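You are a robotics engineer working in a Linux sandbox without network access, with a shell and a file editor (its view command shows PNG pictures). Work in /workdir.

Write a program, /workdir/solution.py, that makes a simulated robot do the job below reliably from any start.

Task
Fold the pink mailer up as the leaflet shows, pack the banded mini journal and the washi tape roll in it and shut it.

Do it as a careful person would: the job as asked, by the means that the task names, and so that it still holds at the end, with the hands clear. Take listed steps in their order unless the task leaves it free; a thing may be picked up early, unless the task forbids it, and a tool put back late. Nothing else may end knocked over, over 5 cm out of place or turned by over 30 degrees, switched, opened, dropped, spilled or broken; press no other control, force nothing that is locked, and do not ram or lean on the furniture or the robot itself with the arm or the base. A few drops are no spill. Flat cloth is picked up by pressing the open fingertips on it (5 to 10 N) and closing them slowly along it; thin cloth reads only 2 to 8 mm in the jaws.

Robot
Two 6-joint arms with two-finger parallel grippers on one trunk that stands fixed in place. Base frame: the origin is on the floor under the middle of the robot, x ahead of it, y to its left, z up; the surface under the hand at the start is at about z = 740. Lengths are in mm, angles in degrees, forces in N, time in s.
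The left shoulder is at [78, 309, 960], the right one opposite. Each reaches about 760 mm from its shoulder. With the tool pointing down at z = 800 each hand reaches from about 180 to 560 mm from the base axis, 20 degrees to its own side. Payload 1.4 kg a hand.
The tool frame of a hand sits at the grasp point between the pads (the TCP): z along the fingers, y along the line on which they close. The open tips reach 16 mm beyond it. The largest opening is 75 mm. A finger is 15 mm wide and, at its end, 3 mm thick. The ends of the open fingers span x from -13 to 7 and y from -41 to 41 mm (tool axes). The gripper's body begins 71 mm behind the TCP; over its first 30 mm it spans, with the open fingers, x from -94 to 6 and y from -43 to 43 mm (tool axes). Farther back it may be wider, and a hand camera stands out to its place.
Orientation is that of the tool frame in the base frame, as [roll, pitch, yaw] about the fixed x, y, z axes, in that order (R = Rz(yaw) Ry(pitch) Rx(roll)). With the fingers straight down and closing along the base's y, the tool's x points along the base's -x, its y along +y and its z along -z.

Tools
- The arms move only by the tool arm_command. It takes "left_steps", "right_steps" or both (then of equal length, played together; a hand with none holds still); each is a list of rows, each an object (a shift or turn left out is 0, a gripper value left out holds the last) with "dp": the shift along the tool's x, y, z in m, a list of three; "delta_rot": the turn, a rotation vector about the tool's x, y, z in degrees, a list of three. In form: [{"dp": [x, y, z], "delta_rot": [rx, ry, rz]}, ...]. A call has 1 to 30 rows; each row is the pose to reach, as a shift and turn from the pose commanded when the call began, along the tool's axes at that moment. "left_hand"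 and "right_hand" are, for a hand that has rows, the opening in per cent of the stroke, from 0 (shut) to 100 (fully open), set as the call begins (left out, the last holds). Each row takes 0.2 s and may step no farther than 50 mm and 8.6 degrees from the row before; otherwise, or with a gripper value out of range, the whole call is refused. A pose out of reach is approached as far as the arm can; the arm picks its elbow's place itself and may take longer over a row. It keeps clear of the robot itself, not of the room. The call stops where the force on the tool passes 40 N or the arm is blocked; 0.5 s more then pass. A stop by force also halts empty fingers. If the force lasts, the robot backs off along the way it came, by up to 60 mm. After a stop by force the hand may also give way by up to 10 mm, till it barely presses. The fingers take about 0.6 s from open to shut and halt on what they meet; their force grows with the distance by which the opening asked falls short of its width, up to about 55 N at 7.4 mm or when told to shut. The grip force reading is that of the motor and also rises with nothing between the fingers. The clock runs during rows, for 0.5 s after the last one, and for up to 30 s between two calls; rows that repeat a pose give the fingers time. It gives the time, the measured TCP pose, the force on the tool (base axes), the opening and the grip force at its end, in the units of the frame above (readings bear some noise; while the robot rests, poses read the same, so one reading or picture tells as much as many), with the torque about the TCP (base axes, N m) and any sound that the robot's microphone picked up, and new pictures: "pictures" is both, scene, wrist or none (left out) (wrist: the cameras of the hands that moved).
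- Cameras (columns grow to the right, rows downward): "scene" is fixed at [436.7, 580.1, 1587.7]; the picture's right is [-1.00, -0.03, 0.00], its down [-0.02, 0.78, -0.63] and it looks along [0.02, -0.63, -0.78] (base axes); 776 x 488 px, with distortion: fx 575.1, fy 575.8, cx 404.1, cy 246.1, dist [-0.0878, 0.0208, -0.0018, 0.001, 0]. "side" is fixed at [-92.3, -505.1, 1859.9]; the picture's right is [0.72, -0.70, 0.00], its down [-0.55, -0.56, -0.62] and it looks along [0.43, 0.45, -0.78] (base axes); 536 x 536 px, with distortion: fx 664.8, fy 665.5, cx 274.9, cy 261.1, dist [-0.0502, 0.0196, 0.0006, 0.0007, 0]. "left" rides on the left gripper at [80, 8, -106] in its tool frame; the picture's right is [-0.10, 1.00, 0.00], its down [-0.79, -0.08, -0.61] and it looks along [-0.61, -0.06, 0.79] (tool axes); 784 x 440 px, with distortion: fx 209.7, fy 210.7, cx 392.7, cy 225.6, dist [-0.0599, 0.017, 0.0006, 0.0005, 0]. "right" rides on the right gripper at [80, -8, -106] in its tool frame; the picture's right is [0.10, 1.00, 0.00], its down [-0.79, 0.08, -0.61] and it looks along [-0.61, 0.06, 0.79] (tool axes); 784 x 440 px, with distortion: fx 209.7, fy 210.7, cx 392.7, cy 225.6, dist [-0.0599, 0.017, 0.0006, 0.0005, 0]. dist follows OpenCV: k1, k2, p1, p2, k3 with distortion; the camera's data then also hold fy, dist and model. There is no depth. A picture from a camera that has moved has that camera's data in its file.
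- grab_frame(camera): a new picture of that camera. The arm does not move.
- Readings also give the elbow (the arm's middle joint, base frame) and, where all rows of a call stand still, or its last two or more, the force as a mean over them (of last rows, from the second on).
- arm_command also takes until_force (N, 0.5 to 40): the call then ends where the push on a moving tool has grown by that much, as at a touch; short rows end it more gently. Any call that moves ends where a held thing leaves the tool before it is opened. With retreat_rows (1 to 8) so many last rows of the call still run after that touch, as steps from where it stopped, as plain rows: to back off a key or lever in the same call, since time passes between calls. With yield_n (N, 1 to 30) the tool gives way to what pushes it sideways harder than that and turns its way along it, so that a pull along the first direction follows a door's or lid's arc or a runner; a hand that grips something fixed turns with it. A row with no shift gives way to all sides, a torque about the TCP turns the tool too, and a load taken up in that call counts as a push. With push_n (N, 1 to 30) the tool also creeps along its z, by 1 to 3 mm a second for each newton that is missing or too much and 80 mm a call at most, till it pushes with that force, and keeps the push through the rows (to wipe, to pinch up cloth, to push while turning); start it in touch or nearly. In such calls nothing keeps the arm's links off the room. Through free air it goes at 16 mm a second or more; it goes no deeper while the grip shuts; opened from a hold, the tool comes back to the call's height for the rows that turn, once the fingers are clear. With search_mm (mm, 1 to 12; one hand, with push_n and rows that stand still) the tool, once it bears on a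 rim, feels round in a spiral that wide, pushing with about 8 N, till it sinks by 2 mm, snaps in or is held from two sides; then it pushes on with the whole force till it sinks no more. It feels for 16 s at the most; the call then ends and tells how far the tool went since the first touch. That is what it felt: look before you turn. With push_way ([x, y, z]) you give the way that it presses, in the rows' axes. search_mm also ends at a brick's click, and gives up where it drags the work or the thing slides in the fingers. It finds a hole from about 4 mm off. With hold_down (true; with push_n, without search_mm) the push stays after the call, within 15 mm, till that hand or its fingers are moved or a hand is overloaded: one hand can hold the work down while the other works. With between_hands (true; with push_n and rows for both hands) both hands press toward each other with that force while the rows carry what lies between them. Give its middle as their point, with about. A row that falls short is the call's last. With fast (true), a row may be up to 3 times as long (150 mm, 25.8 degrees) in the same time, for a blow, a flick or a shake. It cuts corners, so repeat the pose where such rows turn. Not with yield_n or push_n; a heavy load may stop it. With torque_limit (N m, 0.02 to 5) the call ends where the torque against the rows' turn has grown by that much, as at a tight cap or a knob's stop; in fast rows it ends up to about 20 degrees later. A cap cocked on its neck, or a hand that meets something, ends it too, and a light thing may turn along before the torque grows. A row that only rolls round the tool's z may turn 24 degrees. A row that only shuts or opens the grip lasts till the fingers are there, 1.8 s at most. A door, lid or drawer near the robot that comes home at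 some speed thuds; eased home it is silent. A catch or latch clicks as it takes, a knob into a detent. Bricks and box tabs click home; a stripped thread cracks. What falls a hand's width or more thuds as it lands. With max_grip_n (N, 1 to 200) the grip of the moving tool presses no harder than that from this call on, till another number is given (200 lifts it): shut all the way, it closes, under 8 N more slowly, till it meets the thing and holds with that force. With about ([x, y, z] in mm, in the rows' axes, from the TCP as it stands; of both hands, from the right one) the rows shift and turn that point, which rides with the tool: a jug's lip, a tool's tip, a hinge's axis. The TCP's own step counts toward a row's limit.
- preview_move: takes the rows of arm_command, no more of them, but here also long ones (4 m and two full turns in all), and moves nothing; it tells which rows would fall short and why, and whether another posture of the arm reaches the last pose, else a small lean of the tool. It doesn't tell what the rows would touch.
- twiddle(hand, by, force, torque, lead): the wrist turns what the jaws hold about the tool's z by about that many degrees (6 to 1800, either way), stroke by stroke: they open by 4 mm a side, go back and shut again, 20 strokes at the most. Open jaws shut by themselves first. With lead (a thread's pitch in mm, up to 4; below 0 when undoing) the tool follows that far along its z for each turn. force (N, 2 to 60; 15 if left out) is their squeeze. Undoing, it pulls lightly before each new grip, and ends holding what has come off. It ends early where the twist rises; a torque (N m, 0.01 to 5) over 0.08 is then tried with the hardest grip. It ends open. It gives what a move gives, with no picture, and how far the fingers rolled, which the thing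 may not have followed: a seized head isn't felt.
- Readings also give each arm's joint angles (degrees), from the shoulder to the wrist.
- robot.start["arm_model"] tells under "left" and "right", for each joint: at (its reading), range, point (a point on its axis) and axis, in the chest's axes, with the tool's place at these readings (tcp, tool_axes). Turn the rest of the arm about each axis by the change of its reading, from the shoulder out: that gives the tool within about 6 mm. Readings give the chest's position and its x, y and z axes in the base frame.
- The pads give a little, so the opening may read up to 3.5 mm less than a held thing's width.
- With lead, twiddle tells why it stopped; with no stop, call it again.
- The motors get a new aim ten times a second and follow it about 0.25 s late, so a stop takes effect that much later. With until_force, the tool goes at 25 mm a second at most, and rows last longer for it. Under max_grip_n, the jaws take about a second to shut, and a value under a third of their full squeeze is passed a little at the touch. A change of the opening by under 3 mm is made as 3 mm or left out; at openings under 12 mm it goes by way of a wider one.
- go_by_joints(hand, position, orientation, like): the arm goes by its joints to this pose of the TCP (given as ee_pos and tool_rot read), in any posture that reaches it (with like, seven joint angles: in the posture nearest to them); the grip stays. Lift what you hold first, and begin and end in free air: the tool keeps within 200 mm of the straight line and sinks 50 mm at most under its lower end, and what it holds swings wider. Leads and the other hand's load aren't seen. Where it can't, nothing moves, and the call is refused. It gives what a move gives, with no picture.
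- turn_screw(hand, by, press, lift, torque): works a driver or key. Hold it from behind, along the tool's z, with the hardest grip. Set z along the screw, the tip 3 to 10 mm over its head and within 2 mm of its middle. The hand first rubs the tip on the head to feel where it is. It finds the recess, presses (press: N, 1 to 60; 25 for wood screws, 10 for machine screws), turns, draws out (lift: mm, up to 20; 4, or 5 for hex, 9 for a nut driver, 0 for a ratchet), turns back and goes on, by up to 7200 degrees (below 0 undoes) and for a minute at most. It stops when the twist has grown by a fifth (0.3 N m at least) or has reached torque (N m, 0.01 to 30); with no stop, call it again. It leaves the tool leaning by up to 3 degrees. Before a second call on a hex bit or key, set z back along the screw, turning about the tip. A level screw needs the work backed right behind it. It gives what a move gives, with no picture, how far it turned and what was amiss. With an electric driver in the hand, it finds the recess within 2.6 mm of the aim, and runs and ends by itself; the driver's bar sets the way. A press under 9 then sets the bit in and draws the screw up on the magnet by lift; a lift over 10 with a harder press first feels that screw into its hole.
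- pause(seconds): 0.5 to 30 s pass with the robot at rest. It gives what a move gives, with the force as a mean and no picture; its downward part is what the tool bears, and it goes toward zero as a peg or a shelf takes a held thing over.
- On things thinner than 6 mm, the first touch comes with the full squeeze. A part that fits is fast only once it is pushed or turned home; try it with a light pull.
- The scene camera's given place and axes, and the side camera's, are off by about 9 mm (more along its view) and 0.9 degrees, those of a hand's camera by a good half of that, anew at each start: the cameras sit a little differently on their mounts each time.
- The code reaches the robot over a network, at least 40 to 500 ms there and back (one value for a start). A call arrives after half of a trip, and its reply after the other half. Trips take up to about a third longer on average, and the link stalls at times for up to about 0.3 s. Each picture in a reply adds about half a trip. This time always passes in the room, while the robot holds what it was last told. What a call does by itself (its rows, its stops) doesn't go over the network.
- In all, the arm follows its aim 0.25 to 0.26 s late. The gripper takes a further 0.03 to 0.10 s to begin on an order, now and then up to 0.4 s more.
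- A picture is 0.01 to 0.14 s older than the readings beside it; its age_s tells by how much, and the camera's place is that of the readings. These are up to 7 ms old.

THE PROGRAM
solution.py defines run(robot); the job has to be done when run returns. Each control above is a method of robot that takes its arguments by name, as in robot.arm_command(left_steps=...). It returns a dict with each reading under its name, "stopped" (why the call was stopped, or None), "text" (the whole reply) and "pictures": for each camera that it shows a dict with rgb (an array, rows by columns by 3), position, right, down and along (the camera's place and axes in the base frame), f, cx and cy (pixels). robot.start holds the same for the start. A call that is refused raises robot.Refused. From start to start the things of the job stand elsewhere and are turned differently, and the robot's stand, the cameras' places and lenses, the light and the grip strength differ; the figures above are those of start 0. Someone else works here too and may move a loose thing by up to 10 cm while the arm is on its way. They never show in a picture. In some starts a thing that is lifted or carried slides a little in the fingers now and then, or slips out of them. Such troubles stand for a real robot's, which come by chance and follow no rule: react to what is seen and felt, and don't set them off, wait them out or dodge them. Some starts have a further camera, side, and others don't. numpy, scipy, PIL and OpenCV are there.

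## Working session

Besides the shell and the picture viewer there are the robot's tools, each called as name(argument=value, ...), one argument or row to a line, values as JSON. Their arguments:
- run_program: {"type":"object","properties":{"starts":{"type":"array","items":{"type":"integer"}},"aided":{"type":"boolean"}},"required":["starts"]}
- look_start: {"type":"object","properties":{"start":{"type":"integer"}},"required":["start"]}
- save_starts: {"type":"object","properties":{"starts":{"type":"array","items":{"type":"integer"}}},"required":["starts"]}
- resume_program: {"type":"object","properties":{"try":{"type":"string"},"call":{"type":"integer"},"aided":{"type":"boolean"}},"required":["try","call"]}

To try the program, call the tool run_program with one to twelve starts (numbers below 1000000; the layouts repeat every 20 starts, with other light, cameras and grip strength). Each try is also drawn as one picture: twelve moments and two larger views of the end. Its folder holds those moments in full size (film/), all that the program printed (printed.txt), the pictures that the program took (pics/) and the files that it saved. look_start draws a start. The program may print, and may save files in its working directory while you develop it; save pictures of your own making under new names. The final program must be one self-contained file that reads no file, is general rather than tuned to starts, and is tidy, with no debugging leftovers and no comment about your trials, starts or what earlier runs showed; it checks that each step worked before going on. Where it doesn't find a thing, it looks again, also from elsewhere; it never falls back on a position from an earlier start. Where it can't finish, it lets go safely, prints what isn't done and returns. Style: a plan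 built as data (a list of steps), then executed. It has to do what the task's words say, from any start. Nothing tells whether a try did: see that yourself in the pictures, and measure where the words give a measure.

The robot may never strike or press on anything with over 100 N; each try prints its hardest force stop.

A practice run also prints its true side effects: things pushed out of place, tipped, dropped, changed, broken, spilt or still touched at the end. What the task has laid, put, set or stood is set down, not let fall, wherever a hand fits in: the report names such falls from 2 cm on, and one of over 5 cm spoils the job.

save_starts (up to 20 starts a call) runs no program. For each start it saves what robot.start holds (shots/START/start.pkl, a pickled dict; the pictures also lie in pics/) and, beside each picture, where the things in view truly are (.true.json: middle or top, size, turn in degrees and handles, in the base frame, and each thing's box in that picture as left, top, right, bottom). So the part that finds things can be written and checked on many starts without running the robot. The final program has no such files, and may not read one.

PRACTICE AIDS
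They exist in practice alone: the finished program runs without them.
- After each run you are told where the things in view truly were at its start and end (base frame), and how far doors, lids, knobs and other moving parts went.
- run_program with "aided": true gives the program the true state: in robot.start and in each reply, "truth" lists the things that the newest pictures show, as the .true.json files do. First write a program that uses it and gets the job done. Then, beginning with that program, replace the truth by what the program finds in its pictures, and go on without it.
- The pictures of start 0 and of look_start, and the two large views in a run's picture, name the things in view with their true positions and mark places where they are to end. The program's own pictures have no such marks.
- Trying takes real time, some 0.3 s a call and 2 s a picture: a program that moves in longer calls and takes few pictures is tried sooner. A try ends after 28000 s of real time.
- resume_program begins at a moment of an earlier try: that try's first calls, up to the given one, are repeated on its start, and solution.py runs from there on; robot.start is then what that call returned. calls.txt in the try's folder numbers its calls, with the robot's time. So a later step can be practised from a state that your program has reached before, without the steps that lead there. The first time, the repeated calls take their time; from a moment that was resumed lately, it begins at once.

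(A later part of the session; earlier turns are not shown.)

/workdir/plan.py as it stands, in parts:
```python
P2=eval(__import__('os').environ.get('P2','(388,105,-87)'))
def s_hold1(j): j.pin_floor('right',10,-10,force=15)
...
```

```bash
cd /workdir && cat src/b_model.py src/dev.py go.sh mk.sh
```

```text
# ---------------------------------------------------------------- the mailer
# Its frame: origin in the middle of the floor, x to the right, y toward the lid.
# A panel's frame: x along its crease, y away from it, z out of its inner face.

CARD = 3.0


def crease(x, y, heading):
    return shift(x, y) @ rot(z=heading - 90)


def mirrored(half):
    return half + [(-x, y) for x, y in half[::-1]]


def panel_table():
    """name: (parent, crease in the parent's frame, outline)"""
    ear = [(3.5, 0), (3.5, 45), (6.5, 48), (39.5, 48), (54.5, 22), (56, 0)]
    wing = [(3.5, 0), (6.5, 13), (16.5, 28), (32.5, 41), (45.5, 49.5), (75.5, 49.5), (92.5, 0)]
    table = {
        'floor': (None, shift(z=CARD / 2), mirrored([(88.3, -51.5), (88.3, 51.5)])),
        'front': ('floor', crease(0, -51.5, -90), mirrored([(85, 0), (85, 57.5), (10, 57.5), (7, 50.5), (2, 47.7)])),
        'back': ('floor', crease(0, 51.5, 90), mirrored([(85, 0), (85, 58)])),
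        'lid': ('back', crease(0, 58, 90), mirrored([(77, 0), (77, 100)])),
        'flap': ('lid', crease(0, 100, 90), mirrored([(73, 0), (73, 31.5), (70.3, 41.5), (63, 48.8), (53, 51.5)]))}
    for side, s in SIDE.items():
        out = 90 - 90 * s
        table.update({
            side + ' front ear': ('front', crease(-85 * s, 0, 180 - out), [(s * x, y) for x, y in ear]),
            side + ' back ear': ('back', crease(85 * s, 0, out), [(-s * x, y) for x, y in ear]),
            side + ' wing': ('lid', crease(77 * s, 0, out), [(-s * x, y) for x, y in wing]),
            side + ' outer': ('floor', crease(88.3 * s, 0, out), mirrored([(53, 0), (53, 57.9)])),
            side + ' top': (side + ' outer', crease(0, 57.9, 90), mirrored([(49, 0), (49, 6.9)])),
            side + ' inner': (side + ' top', crease(0, 6.9, 90), mirrored([(49, 0), (45.5, 56.9), (8.5, 56.9), (8.5, 59.9)]))})
    return table


PANELS = panel_table()
CREASES = [name for name in PANELS if name != 'floor']


def dots_on(outline, step=7):
    outline = np.array(outline, np.float32)
    grid = np.mgrid[-90:91:step, -52:101:step].reshape(2, -1).T
    inside = [p for p in grid if cv2.pointPolygonTest(outline, (float(p[0]), float(p[1])), False) > 0]
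    rim = [p for a, b in zip(outline, np.roll(outline, 1, 0)) for p in np.linspace(a, b, 2 + int(np.linalg.norm(b - a) / step))]
    dots = np.array(inside + rim)
    return np.c_[dots, np.zeros(len(dots))]


CORNERS = {name: np.c_[outline, np.zeros(len(outline))] for name, (_, _, outline) in PANELS.items()}
DOTS = {name: dots_on(outline) for name, (_, _, outline) in PANELS.items()}


class Mailer:
    """Where the mailer lies and how far each crease is folded."""

    def __init__(self, frame, angles=None):
        self.frame = frame
        self.angles = dict(angles or dict.fromkeys(CREASES, 0.0))

    def folded(self, changes):
        return Mailer(self.frame, {**self.angles, **changes})

    def placed(self, x, y, yaw, pitch=0, roll=0, lift=0):
        """The same mailer at a stance: its lowest corner is lift above the table."""
        box = Mailer(rot(z=yaw) @ rot(y=roll) @ rot(x=pitch), self.angles)
        box.frame = shift(x, y, TABLE + CARD / 2 + lift - box.corners()[:, 2].min()) @ box.frame
        return box

    def stance(self):
        pitch, roll, yaw = Rotation.from_matrix(self.frame[:3, :3]).as_euler('xyz', degrees=True)
        return np.array([*self.frame[:2, 3], yaw, pitch, roll, self.corners()[:, 2].min() - TABLE - CARD / 2])

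    def toward(self, other, share):
        angles = {name: angle + share * (other.angles[name] - angle) for name, angle in self.angles.items()}
        return Mailer(self.frame, angles).placed(*self.stance() + share * (other.stance() - self.stance()))

    def hinge(self, name):
        """The frame that a panel would have with its own crease flat."""
        parent, place, _ = PANELS[name]
        return (self.frame if parent is None else self.panel(parent)) @ place

    def panel(self, name):
        return self.hinge(name) @ rot(x=self.angles.get(name, 0))

    def panels(self):
        frames = {None: self.frame}
        for name, (parent, place, _) in PANELS.items():
            frames[name] = frames[parent] @ place @ rot(x=self.angles.get(name, 0))
        return frames

    def dots(self, table=DOTS):
        frames = self.panels()
        return np.vstack([apply(frames[name], table[name]) for name in PANELS])

    def corners(self):
        return self.dots(CORNERS)


def upright(angle, lean, camera):
    """Tool turn in a crease's frame: the fingers lie in the plane at angle about the crease, the wrist
    leans toward the camera's side by lean, and that side is +x or -x."""
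    T = np.eye(4)
    T[:3, 2] = -camera * sin(lean), -cos(lean), 0
    T[:3, 0] = camera * cos(lean), -sin(lean), 0
    T[:3, 1] = np.cross(T[:3, 2], T[:3, 0])
    return rot(x=angle) @ T


def tip_at(point, turn, across=0.0):
    """Tool pose with a fingertip, across off the tool's middle, at point."""
    return shift(*point) @ turn @ shift(*-(TIP + [0, across, 0]))


def polar(along, radius, angle):
    return np.array([along, radius * cos(angle), radius * sin(angle)])


# ---------------------------------------------------------------- development only
import pickle, os
np.set_printoptions(precision=1, suppress=True, linewidth=200)
ERR0=pickle.load(open('/workdir/err0.pkl','rb'))
def things(r):
    t=r.get('truth')
    if isinstance(t,dict): t=t.get('things',t)
    return {x['name']:x for x in t or []}
def tname(n):
    return 'pink mailer '+{'front':'front wall','back':'back wall','lid':'lid','flap':'tuck flap'}.get(n,n.replace('wing','lid wing').replace('outer','outer wall').replace('inner','inner wall').replace('top','wall top'))
def short(n): return ''.join(w[0] for w in n.split()) if ' ' in n else n
def true_box(t,box):
    from scipy.optimize import least_squares
    known=[n for n in CREASES if tname(n) in t]; ang={n:t[tname(n)]['now'] if n in known else box.angles[n] for n in CREASES}
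    free=[n for n in CREASES if n not in known]
    def make(x): return Mailer(nudged(box.frame,x[:6]),{**ang,**{n:ang[n]+v for n,v in zip(free,x[6:])}})
    def res(x):
        M=make(x); P=M.panels(); r=[0.02*x]
        if 'pink mailer' in t: r.append(apply(M.frame,[0,0,1.5])-t['pink mailer']['centre']-[0,0,0.3])
        for n in known:
            c=t[tname(n)]; H=P[n]; p=np.array(c['pivot'])-H[:3,3]+[0,0,0.3]; ax=np.array(c['axis'])
            r+=[(p@H[:3,1:3])*0.7,60*np.cross(ax,H[:3,0])]
        return np.concatenate(r)
    return make(least_squares(res,np.zeros(6+len(free)),diff_step=None,x_scale=1).x),known
class Spy:
    """counts calls, logs replies"""
    Refused=Exception
    def __init__(s,robot,n=0): s.r=robot; s.n=n; s.start=robot.start; s.log=[]; s.Refused=robot.Refused
    def __getattr__(s,k):
        def f(**a):
            r=getattr(s.r,k)(**a); s.n+=1; s.log.append((s.n,k,r))
            if r.get('stopped'): print(s.n,'STOP',r['stopped'][:70])
            for l in r['text'].split('\n'):
                if 'out of reach' in l or 'sound' in l or 'heard' in l: print(s.n,'!!',l[:150])
            return r
        return f
class DevJob(Job):
    def __init__(s,robot,state=None):
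        Job.__init__(s,Spy(robot))
        if state:
            d=pickle.load(open('/workdir/runs/%s/st_%d.pkl'%state,'rb')); s.rig.robot.n=state[1]
            for h in HANDS: s.rig[h].__dict__.update(d[h])
            s.box=Mailer(d['frame'],d['angles']); s.__dict__.update(d['more'])
            for h in HANDS:
                if 'errors' not in d[h]:
                    a=s.rig[h]; q=inverse(h,a.aim)[0]-a.zero; a.calibrate(ERR0[h]); a.aim=a.place(q,a.push)
        else:
            t=things(robot.start)['pink mailer']; s.box=Mailer(on_table(*t['centre'][:2],t['yaw']))
            for h in HANDS: s.rig[h].calibrate(ERR0[h]); s.rig[h].aim=s.rig[h].pose
    def mark(s,tag=''):
        n=s.rig.robot.n; d={h:s.rig[h].__dict__ for h in HANDS}
        d.update(frame=s.box.frame,angles=s.box.angles,more={k:v for k,v in s.__dict__.items() if k not in ('rig','box','seen','truth','items')})
        pickle.dump(d,open('st_%d.pkl'%n,'wb')); print('MARK',n,tag)
    def peek(s,tag='',hand=None,cam='scene',update=False,all=None):
        t={}
        for c in cam.split(): t.update(things(s.rig.robot.grab_frame(camera=c)))
        M,known=true_box(t,s.box); o=['%s%s%.0f'%(short(n),'=' if n in known else '~',M.angles[n]) for n in (all or CREASES) if all or abs(M.angles[n]-s.box.angles[n])>=2.5]
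        d=gap(np.eye(4),inv(s.box.frame)@M.frame); s.seen=M; s.truth=t
        if np.abs(d).max()>=1.5: o.append('moved %s'%d.round().astype(int))
        if update: s.box=M
        for h in (hand or '').split():
            a=s.rig[h]; R=s.box.frame[:3,:3].T
            o.append('| err %s F %s w %.1f'%(R@(apply(a.pose,TIP)-apply(a.aim,TIP)),R@a.force,a.width))
        print(s.rig.robot.n,tag,' '.join(o))
    def show(s): print('   ',s.box.stance().round().astype(int),' '.join('%s=%.0f'%(short(n),a) for n,a in s.box.angles.items() if abs(a)>2))
    def look(s,*a,cam='scene',**k):
        s.peek('look',cam=cam,update=True); st=s.box.stance()
        if np.abs(st[3:]).max()<1.6: s.box=s.box.placed(*st[:3])
        s.regrip()
    def dump(s): pickle.dump(s.rig.robot.log,open('log.pkl','wb'))
def play(robot,steps,state=None,first=None,last=None):
    j=DevJob(robot,state); names=[n for n,_ in steps]
    i0=names.index(first) if first else 0; i1=names.index(last)+1 if last else len(steps)
    for n,f in steps[i0:i1]:
        f(j); j.look(); j.mark(n); j.show()
#!/bin/sh
# go.sh eN.py TRY CALL first [last]
cd /workdir; cat $1 > e.py
if [ "$2" = "-" ]; then st=None; else st="('$2',$3)"; fi
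echo "def run(robot): play(robot,STEPS,$st,'$4'${5:+,'$5'})" >> e.py; ./mk.sh e.py
#!/bin/sh
cd /workdir; cat src/a_core.py src/b_model.py src/d_skills.py src/dev.py $1 > solution.py; python3 -c "import solution"
```

```bash
cd /workdir && cat src/d_skills.py
```

```text
# ---------------------------------------------------------------- handling the card

TRAIL = 100
WALL = 57.9


def leaning(hand, heading, lean, spin=0):
    """Tool turn in the mailer's frame: the wrist leans to the front (heading 0) or to the hand's own side (90);
    the camera is on that side, turned further by spin."""
    return rot(z=heading * SIDE[hand]) @ rot(x=lean) @ rot(z=90 + spin * SIDE[hand]) @ DOWN


def back_off(T, distance):
    return T @ shift(z=-distance)


def down(force):
    return np.array([0, 0, -force])


def flap_grip(side, lean=18, ahead=25, depth=20):
    """A grip on a side's inner wall, ahead of its middle, with the camera to the front."""
    return side + ' inner', tip_at((SIDE[side] * ahead, 56.9 - depth, 0), upright(0, lean, SIDE[side]))


def ear_grip(side, wall, lean, height=32, depth=20):
    """A grip on an ear, from its free end, with the camera toward the wall's foot."""
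    top = SIDE[side] * (1 if wall == 'front' else -1)
    return '%s %s ear' % (side, wall), tip_at((top * height, 48 - depth, 0), upright(0, -lean, -top))


LID_GRIP = 'lid', tip_at((-55, 78, 0), upright(0, -32, 1))
TUCK_GRIP = 'flap', tip_at((35, 32, 0), upright(0, 40, 1))


# How far each ear is swept and at what height; then, at three angles, the hand's heading, lean and spin.
EAR_SWEEPS = {
    'right back ear': (146, 12, (20, 115, 165), (95, 40, 30), (42, 42, 42), (-97, -80, -85)),
    'right front ear': (137, 12, (20, 115, 165), (78, 80, 105), (44, 42, 35), (0, -35, -75)),
    'left back ear': (146, 30, (0, 75, 145), (103, 50, 26), (32, 44, 47), (-102, -78, -78)),
    'left front ear': (142, 30, (0, 75, 145), (1, 29, 73), (20, 48, 57), (-91, -33, -45))}

WING_SWEEPS = {'right': ((98, 59, 62), (62, 42, 52), (-115, -122, -128)), 'left': ((102, 62, 46), (37, 45, 48), (-101, -116, -113))}


class SideFlap:
    """Tool poses at a side flap, given in its cross-section: outward and upward from the foot of its outer wall."""

    def __init__(self, box, side):
        self.side, self.frame = SIDE[side], box.hinge(side + ' outer')

    def jaws(self, tip, slope, width, force=(0, 0), ahead=None, pinch=0):
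        """The inner fingertip at tip, the fingers rising from it at slope; with pinch, that tip bears on the
        inner wall's foot and the other finger on the outer wall's top."""
        pad = TIP + [0, self.side * width / 2, 0]
        turn = upright(slope, np.interp(slope, [25, 50], [10, 31]), self.side)
        ahead = ahead or np.interp(tip[1], [10, 45], [16, 27])
        T, push = pushing(self.frame @ tip_at((self.side * ahead, *tip), turn, pad[1]), self.frame[:3, :3] @ (0, *force), pad)
        return T, push + np.r_[0, 0, 0, self.frame[:3, 0] * 45 * pinch]

    def astride(self, outer, top, inner, inside, outside, force=0, aside=0):
        """A fingertip on the inner wall and one on the outer, so far from their top, with the creases at these angles."""
        knee = polar(0, WALL, outer) + polar(0, 6.9, outer + top)
        a = (knee + polar(0, inside, outer + top + inner) + polar(0, 1.5, outer + top + inner - 90))[1:]
        span = (polar(0, WALL - outside, outer) + polar(0, 1.5, outer - 90))[1:] - a
        width = np.linalg.norm(span)
        return self.jaws(a + (aside, 0), 90 + np.degrees(np.arctan2(*span[::-1])), width, polar(0, force, outer + 90)[1:]), width


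class Item:
    """A thing to be packed: its frame stands under its middle, with x the way in which it is gripped."""

    def __init__(self, frame, width, turns, offset, squeeze):
        self.frame, self.width, self.turns, self.offset, self.squeeze = frame, width, turns, offset, squeeze


class Job:
    def __init__(self, robot):
        self.rig = Rig(robot)
        self.box = None
        self.grips = {}

    def require(self, condition, complaint):
        if not condition:
            raise Trouble(complaint)

    def reach(self, hand, pose, width=None):
        self.rig.travel({hand: pose}, self.box.dots(), width)

    def go(self, hand, *waypoints, **options):
        return self.rig.move({hand: list(waypoints)}, **options)

    def level(self):
        return on_table(*place_of(self.box.frame))

    def park(self, hand):
        s = SIDE[hand]
        self.reach(hand, self.level() @ tip_at((190 * s, -20, 150), rot(y=10 * s) @ rot(z=90) @ DOWN))

    def regrip(self):
        """Note anew how the hands hold the mailer, as it is now known to stand."""
        self.grips = {hand: (name, inv(self.box.panel(name)) @ self.rig[hand].pose) for hand, (name, _) in self.grips.items()}

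    def bring(self, *goals, press=0, speed=110, spin=30):
        """Take the mailer through these states with the hands that hold it."""
        paths = {hand: [] for hand in self.grips}
        for goal in goals:
            ends = [gap(self.box.panel(name) @ grip, goal.panel(name) @ grip) for name, grip in self.grips.values()]
            count = 1 + int(max(max(np.linalg.norm(step[:3]) / 40, np.linalg.norm(step[3:]) / 11) for step in ends))
            for share in np.linspace(0, 1, count + 1)[1:]:
                state = self.box.toward(goal, share)
                for hand, (name, grip) in self.grips.items():
                    paths[hand].append(pushing(state.panel(name) @ grip, down(press)))
            self.box = goal
        self.require(self.rig.move(paths, speed=speed, spin=spin), 'an arm was stopped with the mailer in its hand')
        for hand in self.grips:
            self.require(self.rig[hand].width > 1, 'the card slipped out of the %s hand' % hand)

    def bite(self, hand, name, grip, width, skew=0, run_up=45):
        """Come in along a panel, or askew to it, and close the jaws on it."""
        def poses():
            bitten = self.box.folded({name: self.box.angles[name] + skew})
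            T = bitten.panel(name) @ grip
            return bitten, T, shift(*self.box.panel(name)[:3, 2] * -37 * sin(skew)) @ T

        self.reach(hand, back_off(poses()[2], run_up), width)
        self.look(hand)
        bitten, T, opened = poses()
        self.go(hand, back_off(opened, run_up))
        self.rig.settle(hand)
        self.go(hand, opened, speed=50)
        self.peek('in', hand)  #dev
        self.go(hand, opened, T, width=0, max_grip_n=200, dwell=3, speed=40)
        self.box, self.grips[hand] = bitten, (name, grip)
        self.peek('bitten', hand)  #dev
        self.require(self.rig[hand].width > 1, 'the %s hand missed the %s' % (hand, name))

    def let_go(self, hand, width=30, distance=45):
        T = self.rig[hand].aim
        self.go(hand, T, T, back_off(T, distance), width=width, speed=70)
        self.grips.pop(hand, None)

    def pin(self, hand, point, turn, force, brace=(0, 0)):
        """Hold the mailer down with the shut fingers."""
        def pose(height):
            return self.level() @ shift(z=height) @ tip_at(point, turn)

        self.reach(hand, pose(45), 0)
        self.look(hand)
        self.go(hand, pose(10), speed=70)
        self.rig.settle(hand, 1.5)
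        self.go(hand, pose(-2), self.bearing_down(hand, pose(0), force, brace), speed=14)
        self.peek('pinned', hand)  #dev

    def bearing_down(self, hand, T, force, brace=(0, 0)):
        """A waypoint that presses down; far out, where the arm is soft, it leans outward a little."""
        outward = T[:3, 3] - [60, -300 * SIDE[hand], T[2, 3]]
        for slant in np.arange(0, 0.21, 0.04):
            push = self.level()[:3, :3] @ (*brace, -force) + outward / np.linalg.norm(outward) * slant * force
            trail = np.linalg.norm(gap(T, self.rig[hand].order(*pushing(T, push)))[:3])
            if trail < TRAIL:
                break
        return pushing(T, push * min(1, TRAIL / trail))

    def unpin(self, hand):
        T = self.rig[hand].aim
        self.go(hand, shift(z=3) @ T, back_off(shift(z=25) @ T, 45), speed=70)

    def pin_floor(self, hand, x, y, heading=45, force=17):
        self.pin(hand, (x, y, CARD), leaning(hand, heading, 35), force, (-3 * SIDE[hand], 0))

    def pin_wall(self, hand, y, *turn):
        self.pin(hand, (SIDE[hand] * 85, y, WALL + CARD), leaning(hand, *turn), 15, (-4.5 * SIDE[hand], 0))

    def scoop(self, hand, lean=18, width=44, ahead=25):
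        """Take hold of a flat side flap: one pad bears against its edge, lifts it and slides in under it."""
        s, radius = SIDE[hand], 60.4

        def finger(point, force=(0, 0, 0), slope=83, width=width):
            C = Mailer(self.level()).hinge(hand + ' inner') @ shift(y=-3.5)
            pad = TIP - [0, s * width / 2, 0]
            turn = rot(z=-s * np.interp(slope, [55, 75], [0, 12])) @ upright(slope, lean, s)
            return pushing(C @ tip_at(point, turn, pad[1]), C[:3, :3] @ force, pad)

        def bearing(angle, slope, sunk, thrust, width=width):
            spring = 1.2 + 130 * np.radians(min(angle, 11 + 0.45 * angle)) / radius
            force = polar(0, spring if thrust else 1, angle + 90) - polar(0, thrust, angle)
            return finger(polar(s * ahead, radius, angle) - polar(0, sunk, slope), force, slope, width)

        def under():
            pad = apply(inv(Mailer(self.level()).hinge(hand + ' inner')) @ arm.pose, TIP - [0, s * width / 2, 0])
            return np.hypot(pad[1] + 3.5, pad[2]) < radius - 7

        edge, arm = polar(s * ahead, radius, 0) - (0, 0, 2.5), self.rig[hand]
        self.reach(hand, finger(edge + (0, 6, 37))[0], width)
        self.look(hand)
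        for attempt in range(4):
            self.go(hand, finger(edge + (0, 6, 10)), speed=50)
            self.rig.settle(hand, 1)
            self.peek('set', all=[hand + ' outer', hand + ' top', hand + ' inner'])  #dev
            free = arm.lag.copy()
            self.go(hand, finger(edge + (0, 6, -1)), finger(edge + (0, 6, 0), down(4)),
                    finger(edge, (0, -4.4, -4)), finger(edge, (0, -8 if attempt else -11, -4)), speed=14)
            self.go(hand, bearing(9, 83, 2, 8), bearing(18, 80, 2, 8), bearing(26, 72 if attempt else 80, 2, 8), speed=40)
            self.peek('scoop', hand)  #dev
            if attempt:
                for row in ((30, 56, 4, 7), (36, 48, 12, 4)):
                    self.rig.learn_lag(hand, 0.5)
                    self.go(hand, bearing(*row), speed=50)
                    self.peek('scoop', hand)  #dev
                if under():
                    break
            arm.lag = free
            self.go(hand, finger(edge + (0, 10, 24)), speed=50)
        else:
            raise Trouble('the %s flap did not lift' % hand)
        for row in ((44, 48, 20, 2), (50, 52, 22, 0)):
            self.rig.learn_lag(hand, 0.5)
            self.go(hand, bearing(*row), speed=50)
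            self.peek('scooped', hand)  #dev
        self.rig.learn_lag(hand, 0.7)
        self.go(hand, bearing(50, 52, 22, 0, 22), width=22)
        self.box = self.box.folded({hand + ' top': 26, hand + ' inner': 26})
        name, grip = self.grips[hand] = flap_grip(hand, lean, ahead)
        self.go(hand, self.box.panel(name) @ grip, width=0, max_grip_n=200, dwell=3)
        arm.lag = free
        self.peek('bitten', hand)  #dev
        self.require(arm.width > 1, 'the %s hand missed the flap' % hand)

    def lead_flap(self, hand, *rows, speed=50):
        """Lead the side flap in the hand through rows of its three angles, a thrust along its outer wall and a lift."""
        name, grip = self.grips[hand]
        path = []
        for outer, top, inner, thrust, lift in rows:
            self.box = self.box.folded({hand + ' outer': outer, hand + ' top': top, hand + ' inner': inner})
            T = self.box.panel(name) @ grip
            force = self.box.panel(hand + ' outer')[:3, :3] @ (0, -thrust, lift)
            path.append(pushing(T, force, apply(inv(T), self.box.panel(name)[:3, 3])))
        self.require(self.go(hand, *path, speed=speed), 'the %s arm was stopped at the side flap' % hand)

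    def break_top(self, hand):
        """Of the two creases at a side wall's top, make the outer one give way: the thrust adds to its load."""
        self.lead_flap(hand, (0, 26, 24, 0, -4), (0, 30, 24, 6, -4), (0, 40, 22, 10, -4), speed=40)
        self.lead_flap(hand, *[(0, top, inner, 10, -4) for top, inner in ((52, 18), (64, 14), (76, 11), (88, 8), (94, 6))])
        self.rig.wait(10)
        self.peek('top', hand)  #dev
        self.lead_flap(hand, (0, 82, 8, 0, -1), (0, 52, 6, 0, 0))

    def lift_wall(self, hand):
        """Lift a side's outer wall by its flap, so that a finger fits under it."""
        self.lead_flap(hand, (2, 60, 8, 0, 1), (12, 60, 8, 0, 4), (26, 55, 8, 0, 4), (44, 45, 6, 0, 3))
        self.peek('lifted', hand)  #dev
        self.lead_flap(hand, (24, 46, 9, 0, 0))
        self.let_go(hand)

    def stand_wall(self, hand):
        """Push a side's outer wall upright with the shut fingers."""
        def finger(angle, force=0, aside=0):
            tip = (polar(0, 47, angle) + polar(0, 5, angle - 90))[1:] + (aside, 0)
            return SideFlap(self.box, hand).jaws(tip, np.interp(angle, [20, 90], [28, 55]), 0, polar(0, force, angle + 90)[1:], 12)

        start = self.box.angles[hand + ' outer'] - 3
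        self.reach(hand, back_off(finger(start, aside=25)[0], 30), 0)
        self.go(hand, finger(start, aside=25), speed=60)
        self.rig.settle(hand)
        free = self.rig[hand].lag.copy()
        for rows in (((start, 0), (30, 3), (45, 4), (60, 4)), ((75, 3), (89, 3))):
            self.go(hand, *[finger(max(angle, start), force) for angle, force in rows], speed=50)
            self.rig.learn_lag(hand, 0.6)
        self.go(hand, finger(89, 3))
        self.rig.wait(10)
        self.peek('stood', hand)  #dev
        self.rig[hand].lag = free
        self.go(hand, finger(70), finger(50), finger(40, aside=25), speed=60)
        self.box = self.box.folded({hand + ' outer': 51})

    def poke_ear(self, hand, wall):
        """Sweep an ear round its upright crease with the shut fingers."""
        s, t, name = SIDE[hand], 1 if wall == 'back' else -1, '%s %s ear' % (hand, wall)
        goal, height, angles, *turns = EAR_SWEEPS[name]
        arm = self.rig[hand]

        def finger(angle, radius=33, force=0):
            C = self.box.hinge(name)
            point = apply(C, polar(-s * t * height, radius, angle) - polar(0, 5, angle + 90))
            point[2] = max(point[2], TABLE + 12)
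            turn = rot(z=place_of(self.box.frame)[2]) @ leaning(hand, *[np.interp(angle, angles, row) for row in turns])
            return pushing(tip_at(point, turn) @ shift(x=4), C[:3, :3] @ polar(0, force, angle + 90))

        self.reach(hand, back_off(finger(-30, 45)[0], 25), 0)
        self.look(hand)
        self.go(hand, finger(-30, 45), speed=60)
        self.rig.settle(hand, 2)
        free = arm.lag.copy()
        for angle in (0, 20, 40, 60, 85, 110, goal - 10, goal):
            self.go(hand, finger(angle, force=1.5), speed=60)
            self.rig.learn_lag(hand, 0.6)
        self.peek('poked', hand)  #dev
        self.rig.wait(15)
        arm.lag = free
        self.go(hand, *[finger(a) for a in (120, 100, 85, 65)], finger(50, 45), back_off(finger(45, 55)[0], 40), speed=70)
        self.box = self.box.folded({name: 82})

    def steady_back(self, place):
        """Take the lid with the left hand and hold the back wall upright, and the mailer down, by it."""
        hand, (name, grip) = 'left', LID_GRIP
        straight = self.box.folded({'back': 88, 'lid': 0})
        T = straight.panel(name) @ grip
        opened = shift(*apply(self.box.panel(name) @ grip, TIP - [0, 0, 30]) - apply(T, TIP - [0, 0, 30])) @ T
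        self.reach(hand, back_off(opened, 60), 62)
        self.rig.settle(hand, 2)
        self.go(hand, opened, speed=60)
        self.go(hand, opened, pushing(T, down(2)), width=0, max_grip_n=200, dwell=3, speed=60)
        self.require(self.rig[hand].width > 1, 'the left hand missed the lid')
        self.box, self.grips[hand] = straight, LID_GRIP
        self.look()
        self.bring(self.box.folded({'back': 89, 'lid': 9}).placed(*place), press=-1, speed=60)
        self.bring(self.box, press=7)

    def right_front(self):
        """Push the front wall upright; it stays close to that."""
        def finger(angle, force=0, off=4):
            P = self.box.folded({'front': angle}).panel('front')
            turn = rot(z=place_of(self.box.frame)[2]) @ leaning('right', 45, 25, 50)
            return pushing(tip_at(apply(P, (-45, 45, -off)), turn), P[:3, 2] * force)

        start = self.box.angles['front']
        self.reach('right', finger(start, off=20)[0], 0)
        self.rig.settle('right', 2)
        self.go('right', finger(85, 0.5), finger(96, 0.5), speed=25, dwell=2)
        self.peek('front', 'right')  #dev
        self.go('right', finger(start, off=20), speed=20)
        self.box = self.box.folded({'front': 85})

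    def roll_wall(self, hand):
        """With a finger on either side, roll a side's inner wall over the ears and squeeze it till its tab is in the slot."""
        flap, arm = SideFlap(self.box, hand), self.rig[hand]
        (ready, _), width = flap.astride(55, 70, 14, 42, 20, aside=45)
        self.reach(hand, ready, width)
        self.rig.settle(hand)
        free = arm.lag.copy()
        for rows in ([(55, 70, 14, 42, 20, 1, 20), (57, 70, 14, 42, 20, 1), (70, 70, 14, 42, 20, 1)],
                     [(80, 70, 14, 42, 20, 1), (86, 70, 16, 41, 20, 1)]):
            self.go(hand, *[flap.astride(*row)[0] for row in rows], speed=50)
            self.rig.learn_lag(hand, 0.5)
        self.peek('up', hand)  #dev
        for row in ((82, 20, 42, 26), (90, 32, 42, 32), (92, 48, 42, 37), (92, 64, 42, 40)):
            pose, width = flap.astride(89, *row, 1)
            self.go(hand, pose, speed=30, width=width, max_grip_n=200, dwell=2)
            self.rig.learn_lag(hand, 0.4)
        self.peek('over', hand)  #dev
        arm.lag = free
        self.go(hand, flap.jaws((-31, 11), 90, 33), width=33, speed=25, dwell=1)
        self.rig.learn_lag(hand, 0.6)
        self.box = self.box.folded({hand + ' outer': 90, hand + ' top': 76, hand + ' inner': 103, hand + ' front ear': 90, hand + ' back ear': 90})
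        self.go(hand, flap.jaws((-14.5, 16), 91, 22, pinch=2), width=22, speed=15, dwell=2)
        self.peek('w22', hand)  #dev
        arm.lag = free
        self.seat_tab(hand)
        self.box = self.box.folded({hand + ' top': 84, hand + ' inner': 95, 'front': 88})

    def seat_tab(self, hand):
        """Pinch the foot of a rolled wall over its slot and stroke it down."""
        flap, arm, clicks = SideFlap(self.box, hand), self.rig[hand], self.rig.clicks

        def pinch(height, force, pinch=0):
            return flap.jaws((-8, height), 91, 9, (0, -force), pinch=pinch)

        for attempt in range(3):
            for width in (5, 11, 8):
                self.go(hand, pinch(17, 2, 2), width=width, speed=15, dwell=3)
            self.require(arm.width < 12, 'the %s wall did not close on its ears' % hand)
            self.peek('shut', hand, all=[hand + ' outer', hand + ' top', hand + ' inner'])  #dev
            self.go(hand, pinch(16, 6, 7), pinch(12, 15, 7), speed=15, dwell=3)
            self.peek('slid', hand, all=[hand + ' outer', hand + ' top', hand + ' inner'])  #dev
            self.go(hand, pinch(12, 2, 2), speed=30)
            middle = apply(inv(flap.frame) @ arm.pose, TIP - [0, 0, 26])[1]
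            self.box = Mailer(shift(*flap.frame[:3, 1] * (middle + 3.2)) @ self.box.frame, self.box.angles)
            flap = SideFlap(self.box, hand)
            if self.rig.clicks > clicks:
                break
            self.go(hand, flap.jaws((-10, 17), 91, 13), width=13, speed=30, dwell=2)
        self.go(hand, flap.jaws((-16.5, 14), 90, 26), width=26, speed=60, dwell=1)
        self.peek('open', hand)  #dev
        self.go(hand, flap.jaws((-16.5, 68), 90, 26, ahead=28), speed=50)

    def press_wall(self, hand):
        """Press a side wall's top level."""
        def finger(height, force=0):
            return SideFlap(self.box, hand).jaws((-6, height), 90, 0, (0, -force), ahead=30)

        self.look(hand)
        self.rig.settle(hand)
        self.go(hand, finger(70), width=0, speed=40, dwell=2)
        self.rig.settle(hand, 0.7)
        self.go(hand, finger(61), finger(60, 3), finger(60, 11), speed=14, dwell=3)
        self.peek('pressed', hand)  #dev
        self.go(hand, finger(62), finger(68), speed=40)

    def twist_wall(self, wall, stance, rest):
        """With an ear in the right hand, bend its wall far over; the left hand turns the rest of the mailer against it."""
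        ear = 'right %s ear' % wall
        self.bring(self.box.folded({wall: 160, ear: -8}).placed(*stance))
        self.peek('twisted', 'right')  #dev
        self.rig.wait(22)
        self.bring(*[self.box.folded({wall: 86, ear: 0}).placed(*place) for place in rest])
        self.let_go('right')

    def pack(self, name, x):
        """Set an item down on the floor, x to the right of its middle; the hand leans to the front, away from the lid."""
        hand, item = 'right', self.items[name]

        def grip(turn, lean):
            return item.frame @ rot(z=turn) @ tip_at((0, -item.offset, 4), leaning(hand, 0, lean))

        def ease(way):
            return min(12, leeway(hand, [shift(z=z) @ grip(*way) for z in (0, 45)])) + way[1] / 10 - abs(inverse(hand, grip(*way))[0][5]) / 500

        T = grip(*max(product(item.turns, (29, 22, 15)), key=ease))
        self.reach(hand, shift(z=45) @ T, STROKE)
        self.go(hand, shift(z=20) @ T, speed=70)
        self.rig.settle(hand, 1)
        self.go(hand, T, speed=25)
        self.go(hand, T, width=0, max_grip_n=item.squeeze, dwell=7)
        self.peek('gripped', hand)  #dev
        self.go(hand, shift(z=90) @ T, speed=70)
        self.require(abs(self.rig[hand].width - item.width) < 6, 'the %s is not in the hand' % name)

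        def over(height):
            return self.level() @ tip_at((x, -19 - height / 20, CARD + 4 + height), leaning(hand, 0, 29))

        self.reach(hand, over(95))
        self.look(hand)
        self.go(hand, over(70), speed=60)
        self.rig.settle(hand)
        self.go(hand, over(12), speed=50)
        self.rig.settle(hand, 1)
        self.go(hand, over(-1), speed=14, dwell=1)
        self.peek('down', hand)  #dev
        self.go(hand, over(0), width=item.width + 7, dwell=3)
        self.go(hand, over(75), shift(z=15) @ back_off(over(75), 30), speed=60)

    def pin_contents(self, hand, *turn):
        self.pin(hand, (-12, -10, CARD + 16), leaning(hand, *turn), 15)

    def fold_wing(self, hand, goal=158):
        """Sweep a wing of the upright lid round, nearly onto the lid, with the shut fingers."""
        s, name, arm = SIDE[hand], hand + ' wing', self.rig[hand]

        def finger(angle, radius=40, force=0):
            C = self.box.hinge(name)
            turn = rot(z=place_of(self.box.frame)[2]) @ leaning(hand, *[np.interp(angle, (0, 80, 155), row) for row in WING_SWEEPS[hand]])
            point = apply(C, polar(-s * 55, radius, angle) - polar(0, 5, angle + 90))
            return pushing(tip_at(point, turn) @ shift(x=4), C[:3, :3] @ polar(0, force, angle + 90))

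        self.reach(hand, back_off(finger(-25, 45)[0], 25), 0)
        self.look(hand)
        self.go(hand, finger(-25, 45), speed=60)
        self.rig.settle(hand, 2)
        free = arm.lag.copy()
        for angle in (0, 20, 40, 60, 85, 110, 135, goal - 10, goal):
            self.go(hand, finger(angle, force=2), speed=60)
            self.rig.learn_lag(hand, 0.6)
            self.peek('wing %d' % angle, hand)  #dev
        self.rig.wait(22)
        arm.lag = free
        self.go(hand, *[finger(a) for a in (135, 115, 95, 75)], finger(65, 50), back_off(finger(65, 55)[0], 40), speed=70)
        self.box = self.box.folded({name: 90})

    def bend_tuck(self, hand):
        name, grip = TUCK_GRIP
        self.bite(hand, name, grip, 40, 18, 32)
        for angle, force in ((25, 4), (50, 3.5), (78, 2.5)):
            self.box = self.box.folded({name: angle})
            T = self.box.panel(name) @ grip
            self.go(hand, pushing(T, self.box.panel('lid')[:3, 2] * -force, apply(inv(T), self.box.panel(name)[:3, 3])), speed=50)
            self.peek('tuck', hand)  #dev
        self.rig.wait(15)
        self.bring(self.box.folded({name: 44}))
        self.let_go(hand)

    def tuck(self, hand, x=0, along=33):
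        """With one fingertip on the tuck flap, bring the lid down and the flap in behind the front wall."""
        rest = self.box.angles['flap']

        def finger(lid, flap, off=0, loaded=True):
            P = self.box.folded({'lid': lid, 'flap': flap}).panel('flap')
            turn = rot(z=place_of(self.box.frame)[2]) @ leaning(hand, *[np.interp(lid + flap, (44, 115, 179), row) for row in ((83, 70, 50), (51, 60, 54), (-45, -1, 40))])
            normal = loaded * min(260, 7 * (flap - rest) + 130) / along
            drag = loaded * (300 - normal * (along + 100 * cos(flap))) / (100 * sin(flap))
            force = P[:3, :3] @ (0, np.clip(drag, -0.5 * normal, 0.5 * normal), normal)
            return pushing(tip_at(apply(P, (x, along, -4 - off)), turn) @ shift(x=4), force)

        start = self.box.angles['lid']
        self.reach(hand, finger(start, rest, 25, False)[0], 0)
        self.rig.settle(hand)
        free = self.rig[hand].lag.copy()
        self.go(hand, finger(start, rest, 0, False), speed=30)
        for lid, flap in ((12, 56), (25, 76), (38, 95), (50, 108), (60, 114), (68, 111)):
            self.go(hand, finger(lid, flap), speed=35)
            self.peek('tuck %d %d' % (lid, flap), hand)  #dev
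            self.rig.learn_lag(hand, 0.6)
        self.rig[hand].lag = free
        self.box = self.box.folded({'lid': 68, 'flap': 104})
        T = finger(68, 104, 4, False)[0]
        self.go(hand, shift(z=4) @ T, back_off(shift(z=20) @ T, 40), speed=25)

    def shut_lid(self, hand, x=10):
        def finger(lid, force=0, off=0):
            P = self.box.folded({'lid': lid}).panel('lid')
            turn = rot(z=place_of(self.box.frame)[2]) @ leaning(hand, 70, 35)
            return pushing(tip_at(apply(P, (x, 85, -1.5 - off)), turn), down(force))

        start = self.box.angles['lid']
        self.reach(hand, finger(start, off=25)[0], 0)
        self.rig.settle(hand)
        self.go(hand, finger(start), finger(start + 2, 5), finger(88, 7), speed=14)
        self.peek('down', hand)  #dev
        self.go(hand, finger(92, 11), speed=14, dwell=2)
        self.rig.wait(20)
        self.peek('shut', hand)  #dev
        self.box = self.box.folded({'lid': 90, 'flap': 90})
        self.go(hand, finger(90), finger(90, off=50), speed=40)
```

```bash
cd /workdir && cat dry.py; sed -i "s/'(388,105,-87)'/'(400,92,-87)'/" plan.py; ./go.sh plan.py 100_start0 225 move pack2; python3 dry.py plan.py 100_start0 225 move pack2 | tail -20
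```

```text
"""kinematic dry run: python3 dry.py plan.py [first [last]]"""
import sys
exec(open('/workdir/ol.py').read())
class Fake:
    def __init__(s):
        s.start={'text':'','stopped':None}
        for h,p in (('left',[285,430,1004]),('right',[378,-224,952])): s.start.update({h+'_ee_pos':p,h+'_tool_rot':[180,0,180],h+'_width':75,h+'_contact_force':[0,0,0]})
class DryRig(Rig):
    def wait(s,t): s.time+=t
    def learn_lag(s,h,gain=0): return 0
    def move(s,paths,speed=100,spin=30,dwell=0,width=None,**o):
        n=max(map(len,paths.values())); rows=s.rows({h:p+p[-1:]*(n-len(p)) for h,p in paths.items()},speed,spin); F=frames(s.job.box)
        n=len(next(iter(rows.values()))); s.time+=0.2*(n+dwell)+0.9; s.calls+=1; s.clicks+=1; fn=[f.function for f in __import__('inspect').stack()[1:5] if f.function not in ('go','travel','<lambda>')][0]
        for k in range(n):
            for h,r in rows.items():
                a=s[h]; a.command,a.aim,a.push=r[k]; a.q=a.joints(a.aim,a.push)
                if width is not None: a.width=width
            if k%2 and k<n-1: continue
            sh={h:arm_shape(h,inverse(h,s[h].command)[0],s[h].width) for h in HANDS}
            s.trace.append((s.job.box,sh,{h:s[h].aim for h in rows}))
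            s.note('apart',(np.linalg.norm(sh['left'][:,None,:3]-sh['right'][:,:3],axis=2)-sh['right'][:,3]-sh['left'][:,3:]).min(),fn)
            for h in rows:
                a=s[h]; q,sp=inverse(h,a.aim); qc=inverse(h,a.order(a.aim,a.push))[0]; m=np.minimum(np.minimum(q,qc)-JOINT_LOW,JOINT_HIGH-np.maximum(q,qc))
                s.note(h[0]+'J',m.min(),'J%d %s'%(m.argmin()+1,fn)); s.note(h[0]+'reach',sp,fn); s.note('beam',(off_beam(sh[h][:,:3])-sh[h][:,3]).min(),h[0]+' '+fn)
                c=np.vstack([arm_shape(h,q,a.width),np.c_[apply(a.aim,fine(a.width)[:,:3]),fine(a.width)[:,3]]]); c=c[np.linalg.norm(c[:,:3]-apply(a.aim,TIP),axis=1)>30+a.width/2]
                s.note('table',(c[:,2]-c[:,3]-TABLE).min(),h[0]+' '+fn)
                if fn not in ('bring','lead_flap') and not (h in s.job.grips):
                    d=[(dist(F[i:i+1],c[:,:3],i)-c[:,3]).min() if not (fn in SKIP and any(w in NM[i] for w in SKIP[fn]) and (h in NM[i] or ' ' not in NM[i])) else 99 for i in range(len(NM))]
                    s.note(h[0]+'box',min(d),NM[int(np.argmin(d))]+' '+fn+' at %s w%.0f'%(apply(inv(s.job.box.frame)@a.aim,TIP).round().astype(int),a.width))
        return True
    def note(s,k,v,w):
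        if k not in s.m or v<s.m[k][0]: s.m[k]=(v,w)
SKIP={'poke_ear':['ear'],'scoop':['inner','top'],'stand_wall':['outer','inner','top'],'roll_wall':['outer','inner','top'],'seat_tab':['outer','inner','top'],'fold_wing':['wing'],'tuck':['lid','flap','wing']}
def dist(F,P,i=None):
    L=np.einsum('kji,knj->kni',F[:,:3,:3],P[None]-F[:,None,:3,3]); c=np.clip(np.round(L[...,:2]+200),0,399).astype(int)
    return np.hypot(DT[(np.arange(len(F)) if i is None else np.array([i]))[:,None],c[...,1],c[...,0]],L[...,2]).min(0)-1.5
class DryJob(Job):
    def __init__(s,place):
        s.rig=DryRig(Fake()); s.rig.job=s; s.rig.time=0; s.rig.calls=0; s.rig.m={}; s.rig.trace=[]; s.box=Mailer(on_table(*place)); s.grips={}
    def require(s,*a): pass
    def peek(s,*a,**k): pass
    def look(s,*a,**k): pass
    def mark(s,*a): pass
LIM={'apart':15,'lJ':6,'rJ':6,'lreach':12,'rreach':12,'beam':6,'table':4,'lbox':5,'rbox':5}
def dry(steps,place=(390,70,-108),first=None,last=None,j=None,quiet=False):
    j=j or DryJob(place); on=first is None
    for n,f in steps:
        j.rig.m={}; on|=n==first
        if not on: j.rig.trace=[]
        try: f(j)
        except Trouble as e: print(n,'TROUBLE',e); break
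        if on and not quiet: print('%-8s %4.0fs'%(n,j.rig.time),'; '.join('%s %.0f (%s)'%(k,v,w) for k,(v,w) in j.rig.m.items() if v<LIM[k]))
        if n==last: break
    return j
def from_state(run,n):
    box,d=state(run,n); j=DryJob((0,0,0)); j.box=box; j.__dict__.update(d['more'])
    for h in HANDS:
        a=j.rig[h]; a.aim,a.push,a.width=d[h]['aim'],d[h]['push'],d[h]['width']; a.q=a.joints(a.aim,a.push); a.command=a.order(a.aim,a.push)
    return j
def part(steps,first,last=None):
    N=[n for n,_ in steps]; return steps[N.index(first):N.index(last)+1 if last else None]
if __name__=='__main__':
    exec(open(sys.argv[1]).read())
    if len(sys.argv)>2 and '_start' in sys.argv[2]: j=dry(part(STEPS,*sys.argv[4:]),j=from_state(sys.argv[2],int(sys.argv[3])))
    else: j=dry(STEPS,(390,70,-108),*sys.argv[2:])
    print(j.rig.calls,'calls')
move        8s 
hold3      18s rbox 2 (front pin at [ 25 -15   0] w0)
lbe        52s 
lfe        89s 
lift      103s lbox -1 (left inner bite at [-171  -25   39] w0)
stand2    126s 
hold4     136s rbox 3 (front unpin at [ 25 -15   3] w0)
roll2     166s lbox 0 (left front ear roll_wall at [-74 -16  12] w33)
pack1     201s rbox 4 (front pack at [ 32 -19   5] w0)
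pack2     229s rbox 4 (front pack at [-26 -19   5] w0)
86 calls
```

resume_program(
  try="100_start0",
  call=225,
  aided=true,
)

```text
start 0: the program ran to its end; ended at 767 s after 156 calls; force stops 0; side effects: none; picture: runs/107_start0/film.png
truly, at the start (base frame, mm): pink mailer middle [390.0, 70.0, 741.0], turned -108.0 degrees; banded mini journal middle [508.0, -229.0, 752.0], turned -5.0 degrees; pink mailer inside top [394.0, 69.0, 743.0], turned -108.0 degrees; washi tape roll middle [495.0, -323.0, 752.0], turned 171.0 degrees; order board middle [503.0, -269.0, 742.0], turned -9.0 degrees; pink mailer right inner wall middle [333.0, -102.0, 741.0], turned to -0.0 degrees (shut 90.0, open 0.0); pink mailer right wall top middle [343.0, -72.0, 741.0], turned to -0.0 degrees (shut 90.0, open 0.0); pink mailer right back ear middle [431.0, -57.0, 741.0], turned to 0.0 degrees (shut 90.0, open 0.0); pink mailer right outer wall middle [353.0, -42.0, 741.0], turned to -0.0 degrees (shut 90.0, open 0.0); pink mailer right lid wing middle [511.0, -73.0, 741.0], turned to 0.0 degrees (shut 90.0, open 0.0); pink mailer right front ear middle [281.0, -7.0, 741.0], turned to -0.0 degrees (shut 90.0, open 0.0); pink mailer left front ear middle [349.0, 197.0, 741.0], turned to -0.0 degrees (shut 90.0, open 0.0); pink mailer back wall middle [467.0, 45.0, 741.0], turned to -0.0 degrees (shut 90.0, open 0.0); pink mailer left inner wall middle [447.0, 242.0, 741.0], turned to -0.0 degrees (shut 90.0, open 0.0); pink mailer lid middle [542.0, 20.0, 741.0], turned to -0.0 degrees (shut 90.0, open 0.0); pink mailer left wall top middle [437.0, 212.0, 741.0], turned to -0.0 degrees (shut 90.0, open 0.0)
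truly, at the end (base frame, mm): pink mailer middle [387.0, 83.0, 742.0], turned -86.0 degrees; banded mini journal middle [383.0, 109.0, 751.0], turned -87.0 degrees; pink mailer inside top [391.0, 83.0, 743.0], turned -86.0 degrees; washi tape roll middle [373.0, 50.0, 751.0], turned -179.0 degrees; pink mailer lid middle [436.0, 87.0, 849.0], turned to 4.4 degrees (shut 90.0, open 0.0); pink mailer left wall top middle [381.0, 168.0, 800.0], turned to 80.8 degrees (shut 90.0, open 0.0); pink mailer tuck flap middle [432.0, 86.0, 924.0], turned to -0.0 degrees (shut 90.0, open 0.0); pink mailer front wall middle [336.0, 80.0, 770.0], turned to 89.3 degrees (shut 90.0, open 0.0); pink mailer left lid wing middle [429.0, 184.0, 850.0], turned to 0.0 degrees (shut 90.0, open 0.0); pink mailer left front ear middle [352.0, 166.0, 769.0], turned to 89.4 degrees (shut 90.0, open 0.0); pink mailer left inner wall middle [382.0, 164.0, 772.0], turned to 98.4 degrees (shut 90.0, open 0.0); pink mailer left outer wall middle [381.0, 171.0, 771.0], turned to 89.6 degrees (shut 90.0, open 0.0); pink mailer back wall middle [439.0, 87.0, 771.0], turned to 89.2 degrees (shut 90.0, open 0.0); pink mailer right wall top middle [393.0, -2.0, 799.0], turned to 94.9 degrees (shut 90.0, open 0.0); pink mailer right inner wall middle [393.0, 2.0, 771.0], turned to 84.3 degrees (shut 90.0, open 0.0); pink mailer right front ear middle [364.0, -4.0, 769.0], turned to 89.4 degrees (shut 90.0, open 0.0)
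truly, parts that move: pink mailer right inner wall turns from 90 (shut) to 0 (open) degrees: -0 at the start, -0 to 97 on the way, 84.3 at the end; pink mailer right wall top turns from 90 (shut) to 0 (open) degrees: -0 at the start, -0 to 95.4 on the way, 94.9 at the end; pink mailer right back ear turns from 90 (shut) to 0 (open) degrees: 0 at the start, 0 to 90.1 on the way, 89.4 at the end; pink mailer right outer wall turns from 90 (shut) to 0 (open) degrees: -0 at the start, -0 to 90.4 on the way, 89.5 at the end; pink mailer right lid wing turns from 90 (shut) to 0 (open) degrees: 0 at the start, -1.3 to 0 on the way, -1.1 at the end; pink mailer right front ear turns from 90 (shut) to 0 (open) degrees: -0 at the start, -0 to 90.1 on the way, 89.4 at the end; pink mailer left front ear turns from 90 (shut) to 0 (open) degrees: -0 at the start, -7.8 to 143.8 on the way, 89.4 at the end; pink mailer back wall turns from 90 (shut) to 0 (open) degrees: -0 at the start, -0 to 89.2 on the way, 89.2 at the end
lid=4 lfe=86 lbe=86 lo=2 lt=46 li=9 rfe=89 rbe=89 ro=90 rt=82 ri=97
272 look 
275 in | err [-2.4  2.7 -0.4] F [0.7 0.3 2.1] w 29.9
277 bitten | err [-1.4  1.7 -0.4] F [ 0.5 -0.8  1.3] w 2.3
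279 lifted lo=41 | err [-0.8  1.6 -1.2] F [-3.8 -2.1 -0.4] w 2.3
282 look lo~18 lt=50
MARK 282 lift
    [398  93 -88   0   0   0] front=87 back=89 lid=4 lfe=86 lbe=86 lo=18 lt=50 li=10 rfe=89 rbe=89 ro=90 rt=82 ri=97
292 stood lfe=89 lbe=89 lo=89 | err [ 2.8 -1.2 -1.4] F [-2.4  0.7 -1.9] w 0.0
294 look 
MARK 294 stand2
    [397  93 -88   0   0   0] front=87 back=89 lid=4 lfe=86 lbe=86 lo=50 lt=50 li=10 rfe=89 rbe=89 ro=90 rt=82 ri=97
297 look 
301 pinned rt=93 ri=86 | err [-4.4 -1.  -0.2] F [ 5.7 -2.  14. ] w 0.0
302 look rt=93 ri=86
MARK 302 hold4
    [397  93 -88   0   0  -2] front=88 back=89 lid=4 lfe=86 lbe=86 lo=50 lt=50 li=10 rfe=90 rbe=90 ro=90 rt=93 ri=86
308 up lfe=89 lbe=89 lo=87 lt=72 li=15 | err [ 2.2 -2.9 -2. ] F [-0.9 -1.4  0.9] w 56.8
313 over lfe=90 lbe=90 lo=90 lt=99 li=54 | err [ 0.8 -0.   2. ] F [-0.5 -1.8  3.1] w 27.0
315 STOP stopped in row 5 (left hand): the held thing left the tool; the comman
318 w22 lt=84 li=82 moved [-1 -1  3  0  2  1] | err [5.2 1.  0.8] F [1.4 0.1 0.3] w 21.2
322 shut lo=90 lt=70 li=110 moved [ 5 -9  2  0  1  0] | err [ 5.2 -5.6 -2.6] F [ 1.1  0.9 -0.5] w 9.3
323 !! heard: click
324 slid lo=90 lt=81 li=100 moved [  5 -11   0   0   0   0] | err [  5.6 -10.   -2.5] F [ 1.  -0.  12.3] w 9.3
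327 open lt=81 li=98 moved [  1 -11   1   0   0   0] | err [ 2.  -6.2 -3.4] F [-0.5 -0.6  0. ] w 26.4
329 look lt=81 li=98 moved [  1 -11   1   0   0   0]
MARK 329 roll2
    [386  88 -88   0   0  -2] front=89 back=89 lid=4 lfe=89 lbe=89 lo=90 lt=81 li=98 rfe=89 rbe=89 ro=90 rt=95 ri=84
  route lack -2 [ 1.1 65.1 37.8 85.2] [ 71.4 142.4 146.6 215.3]
340 gripped moved [5 1 0 0 0 2] | err [-0.8  1.1  0.5] F [-0.3 -0.5  0.7] w 41.2
  route lack -2 [245.   93.5 169.7 511.5] [  1.7  97.5  44.4 101.6]
343 look moved [5 1 0 0 0 2]
353 down | err [1.3 0.9 1.7] F [-0.3 -0.2  0.8] w 41.2
356 look 
MARK 356 pack1
    [387  83 -86   0   0  -2] front=89 back=89 lid=4 lfe=89 lbe=89 lo=89 lt=81 li=98 rfe=89 rbe=89 ro=90 rt=95 ri=84
365 gripped | err [-2.6 -2.7 -0.4] F [-0.9 -0.   0.1] w 52.5
  route lack -2 [152.1  93.5 235.2 417.2] [ 1.3 97.5 42.6 51.7]
368 look 
378 down | err [0.7 1.  0.3] F [-0.5 -1.  -0.1] w 52.5
381 look 
MARK 381 pack2
    [387  83 -86   0   0  -2] front=89 back=89 lid=4 lfe=89 lbe=89 lo=90 lt=81 li=98 rfe=89 rbe=89 ro=90 rt=95 ri=84
```

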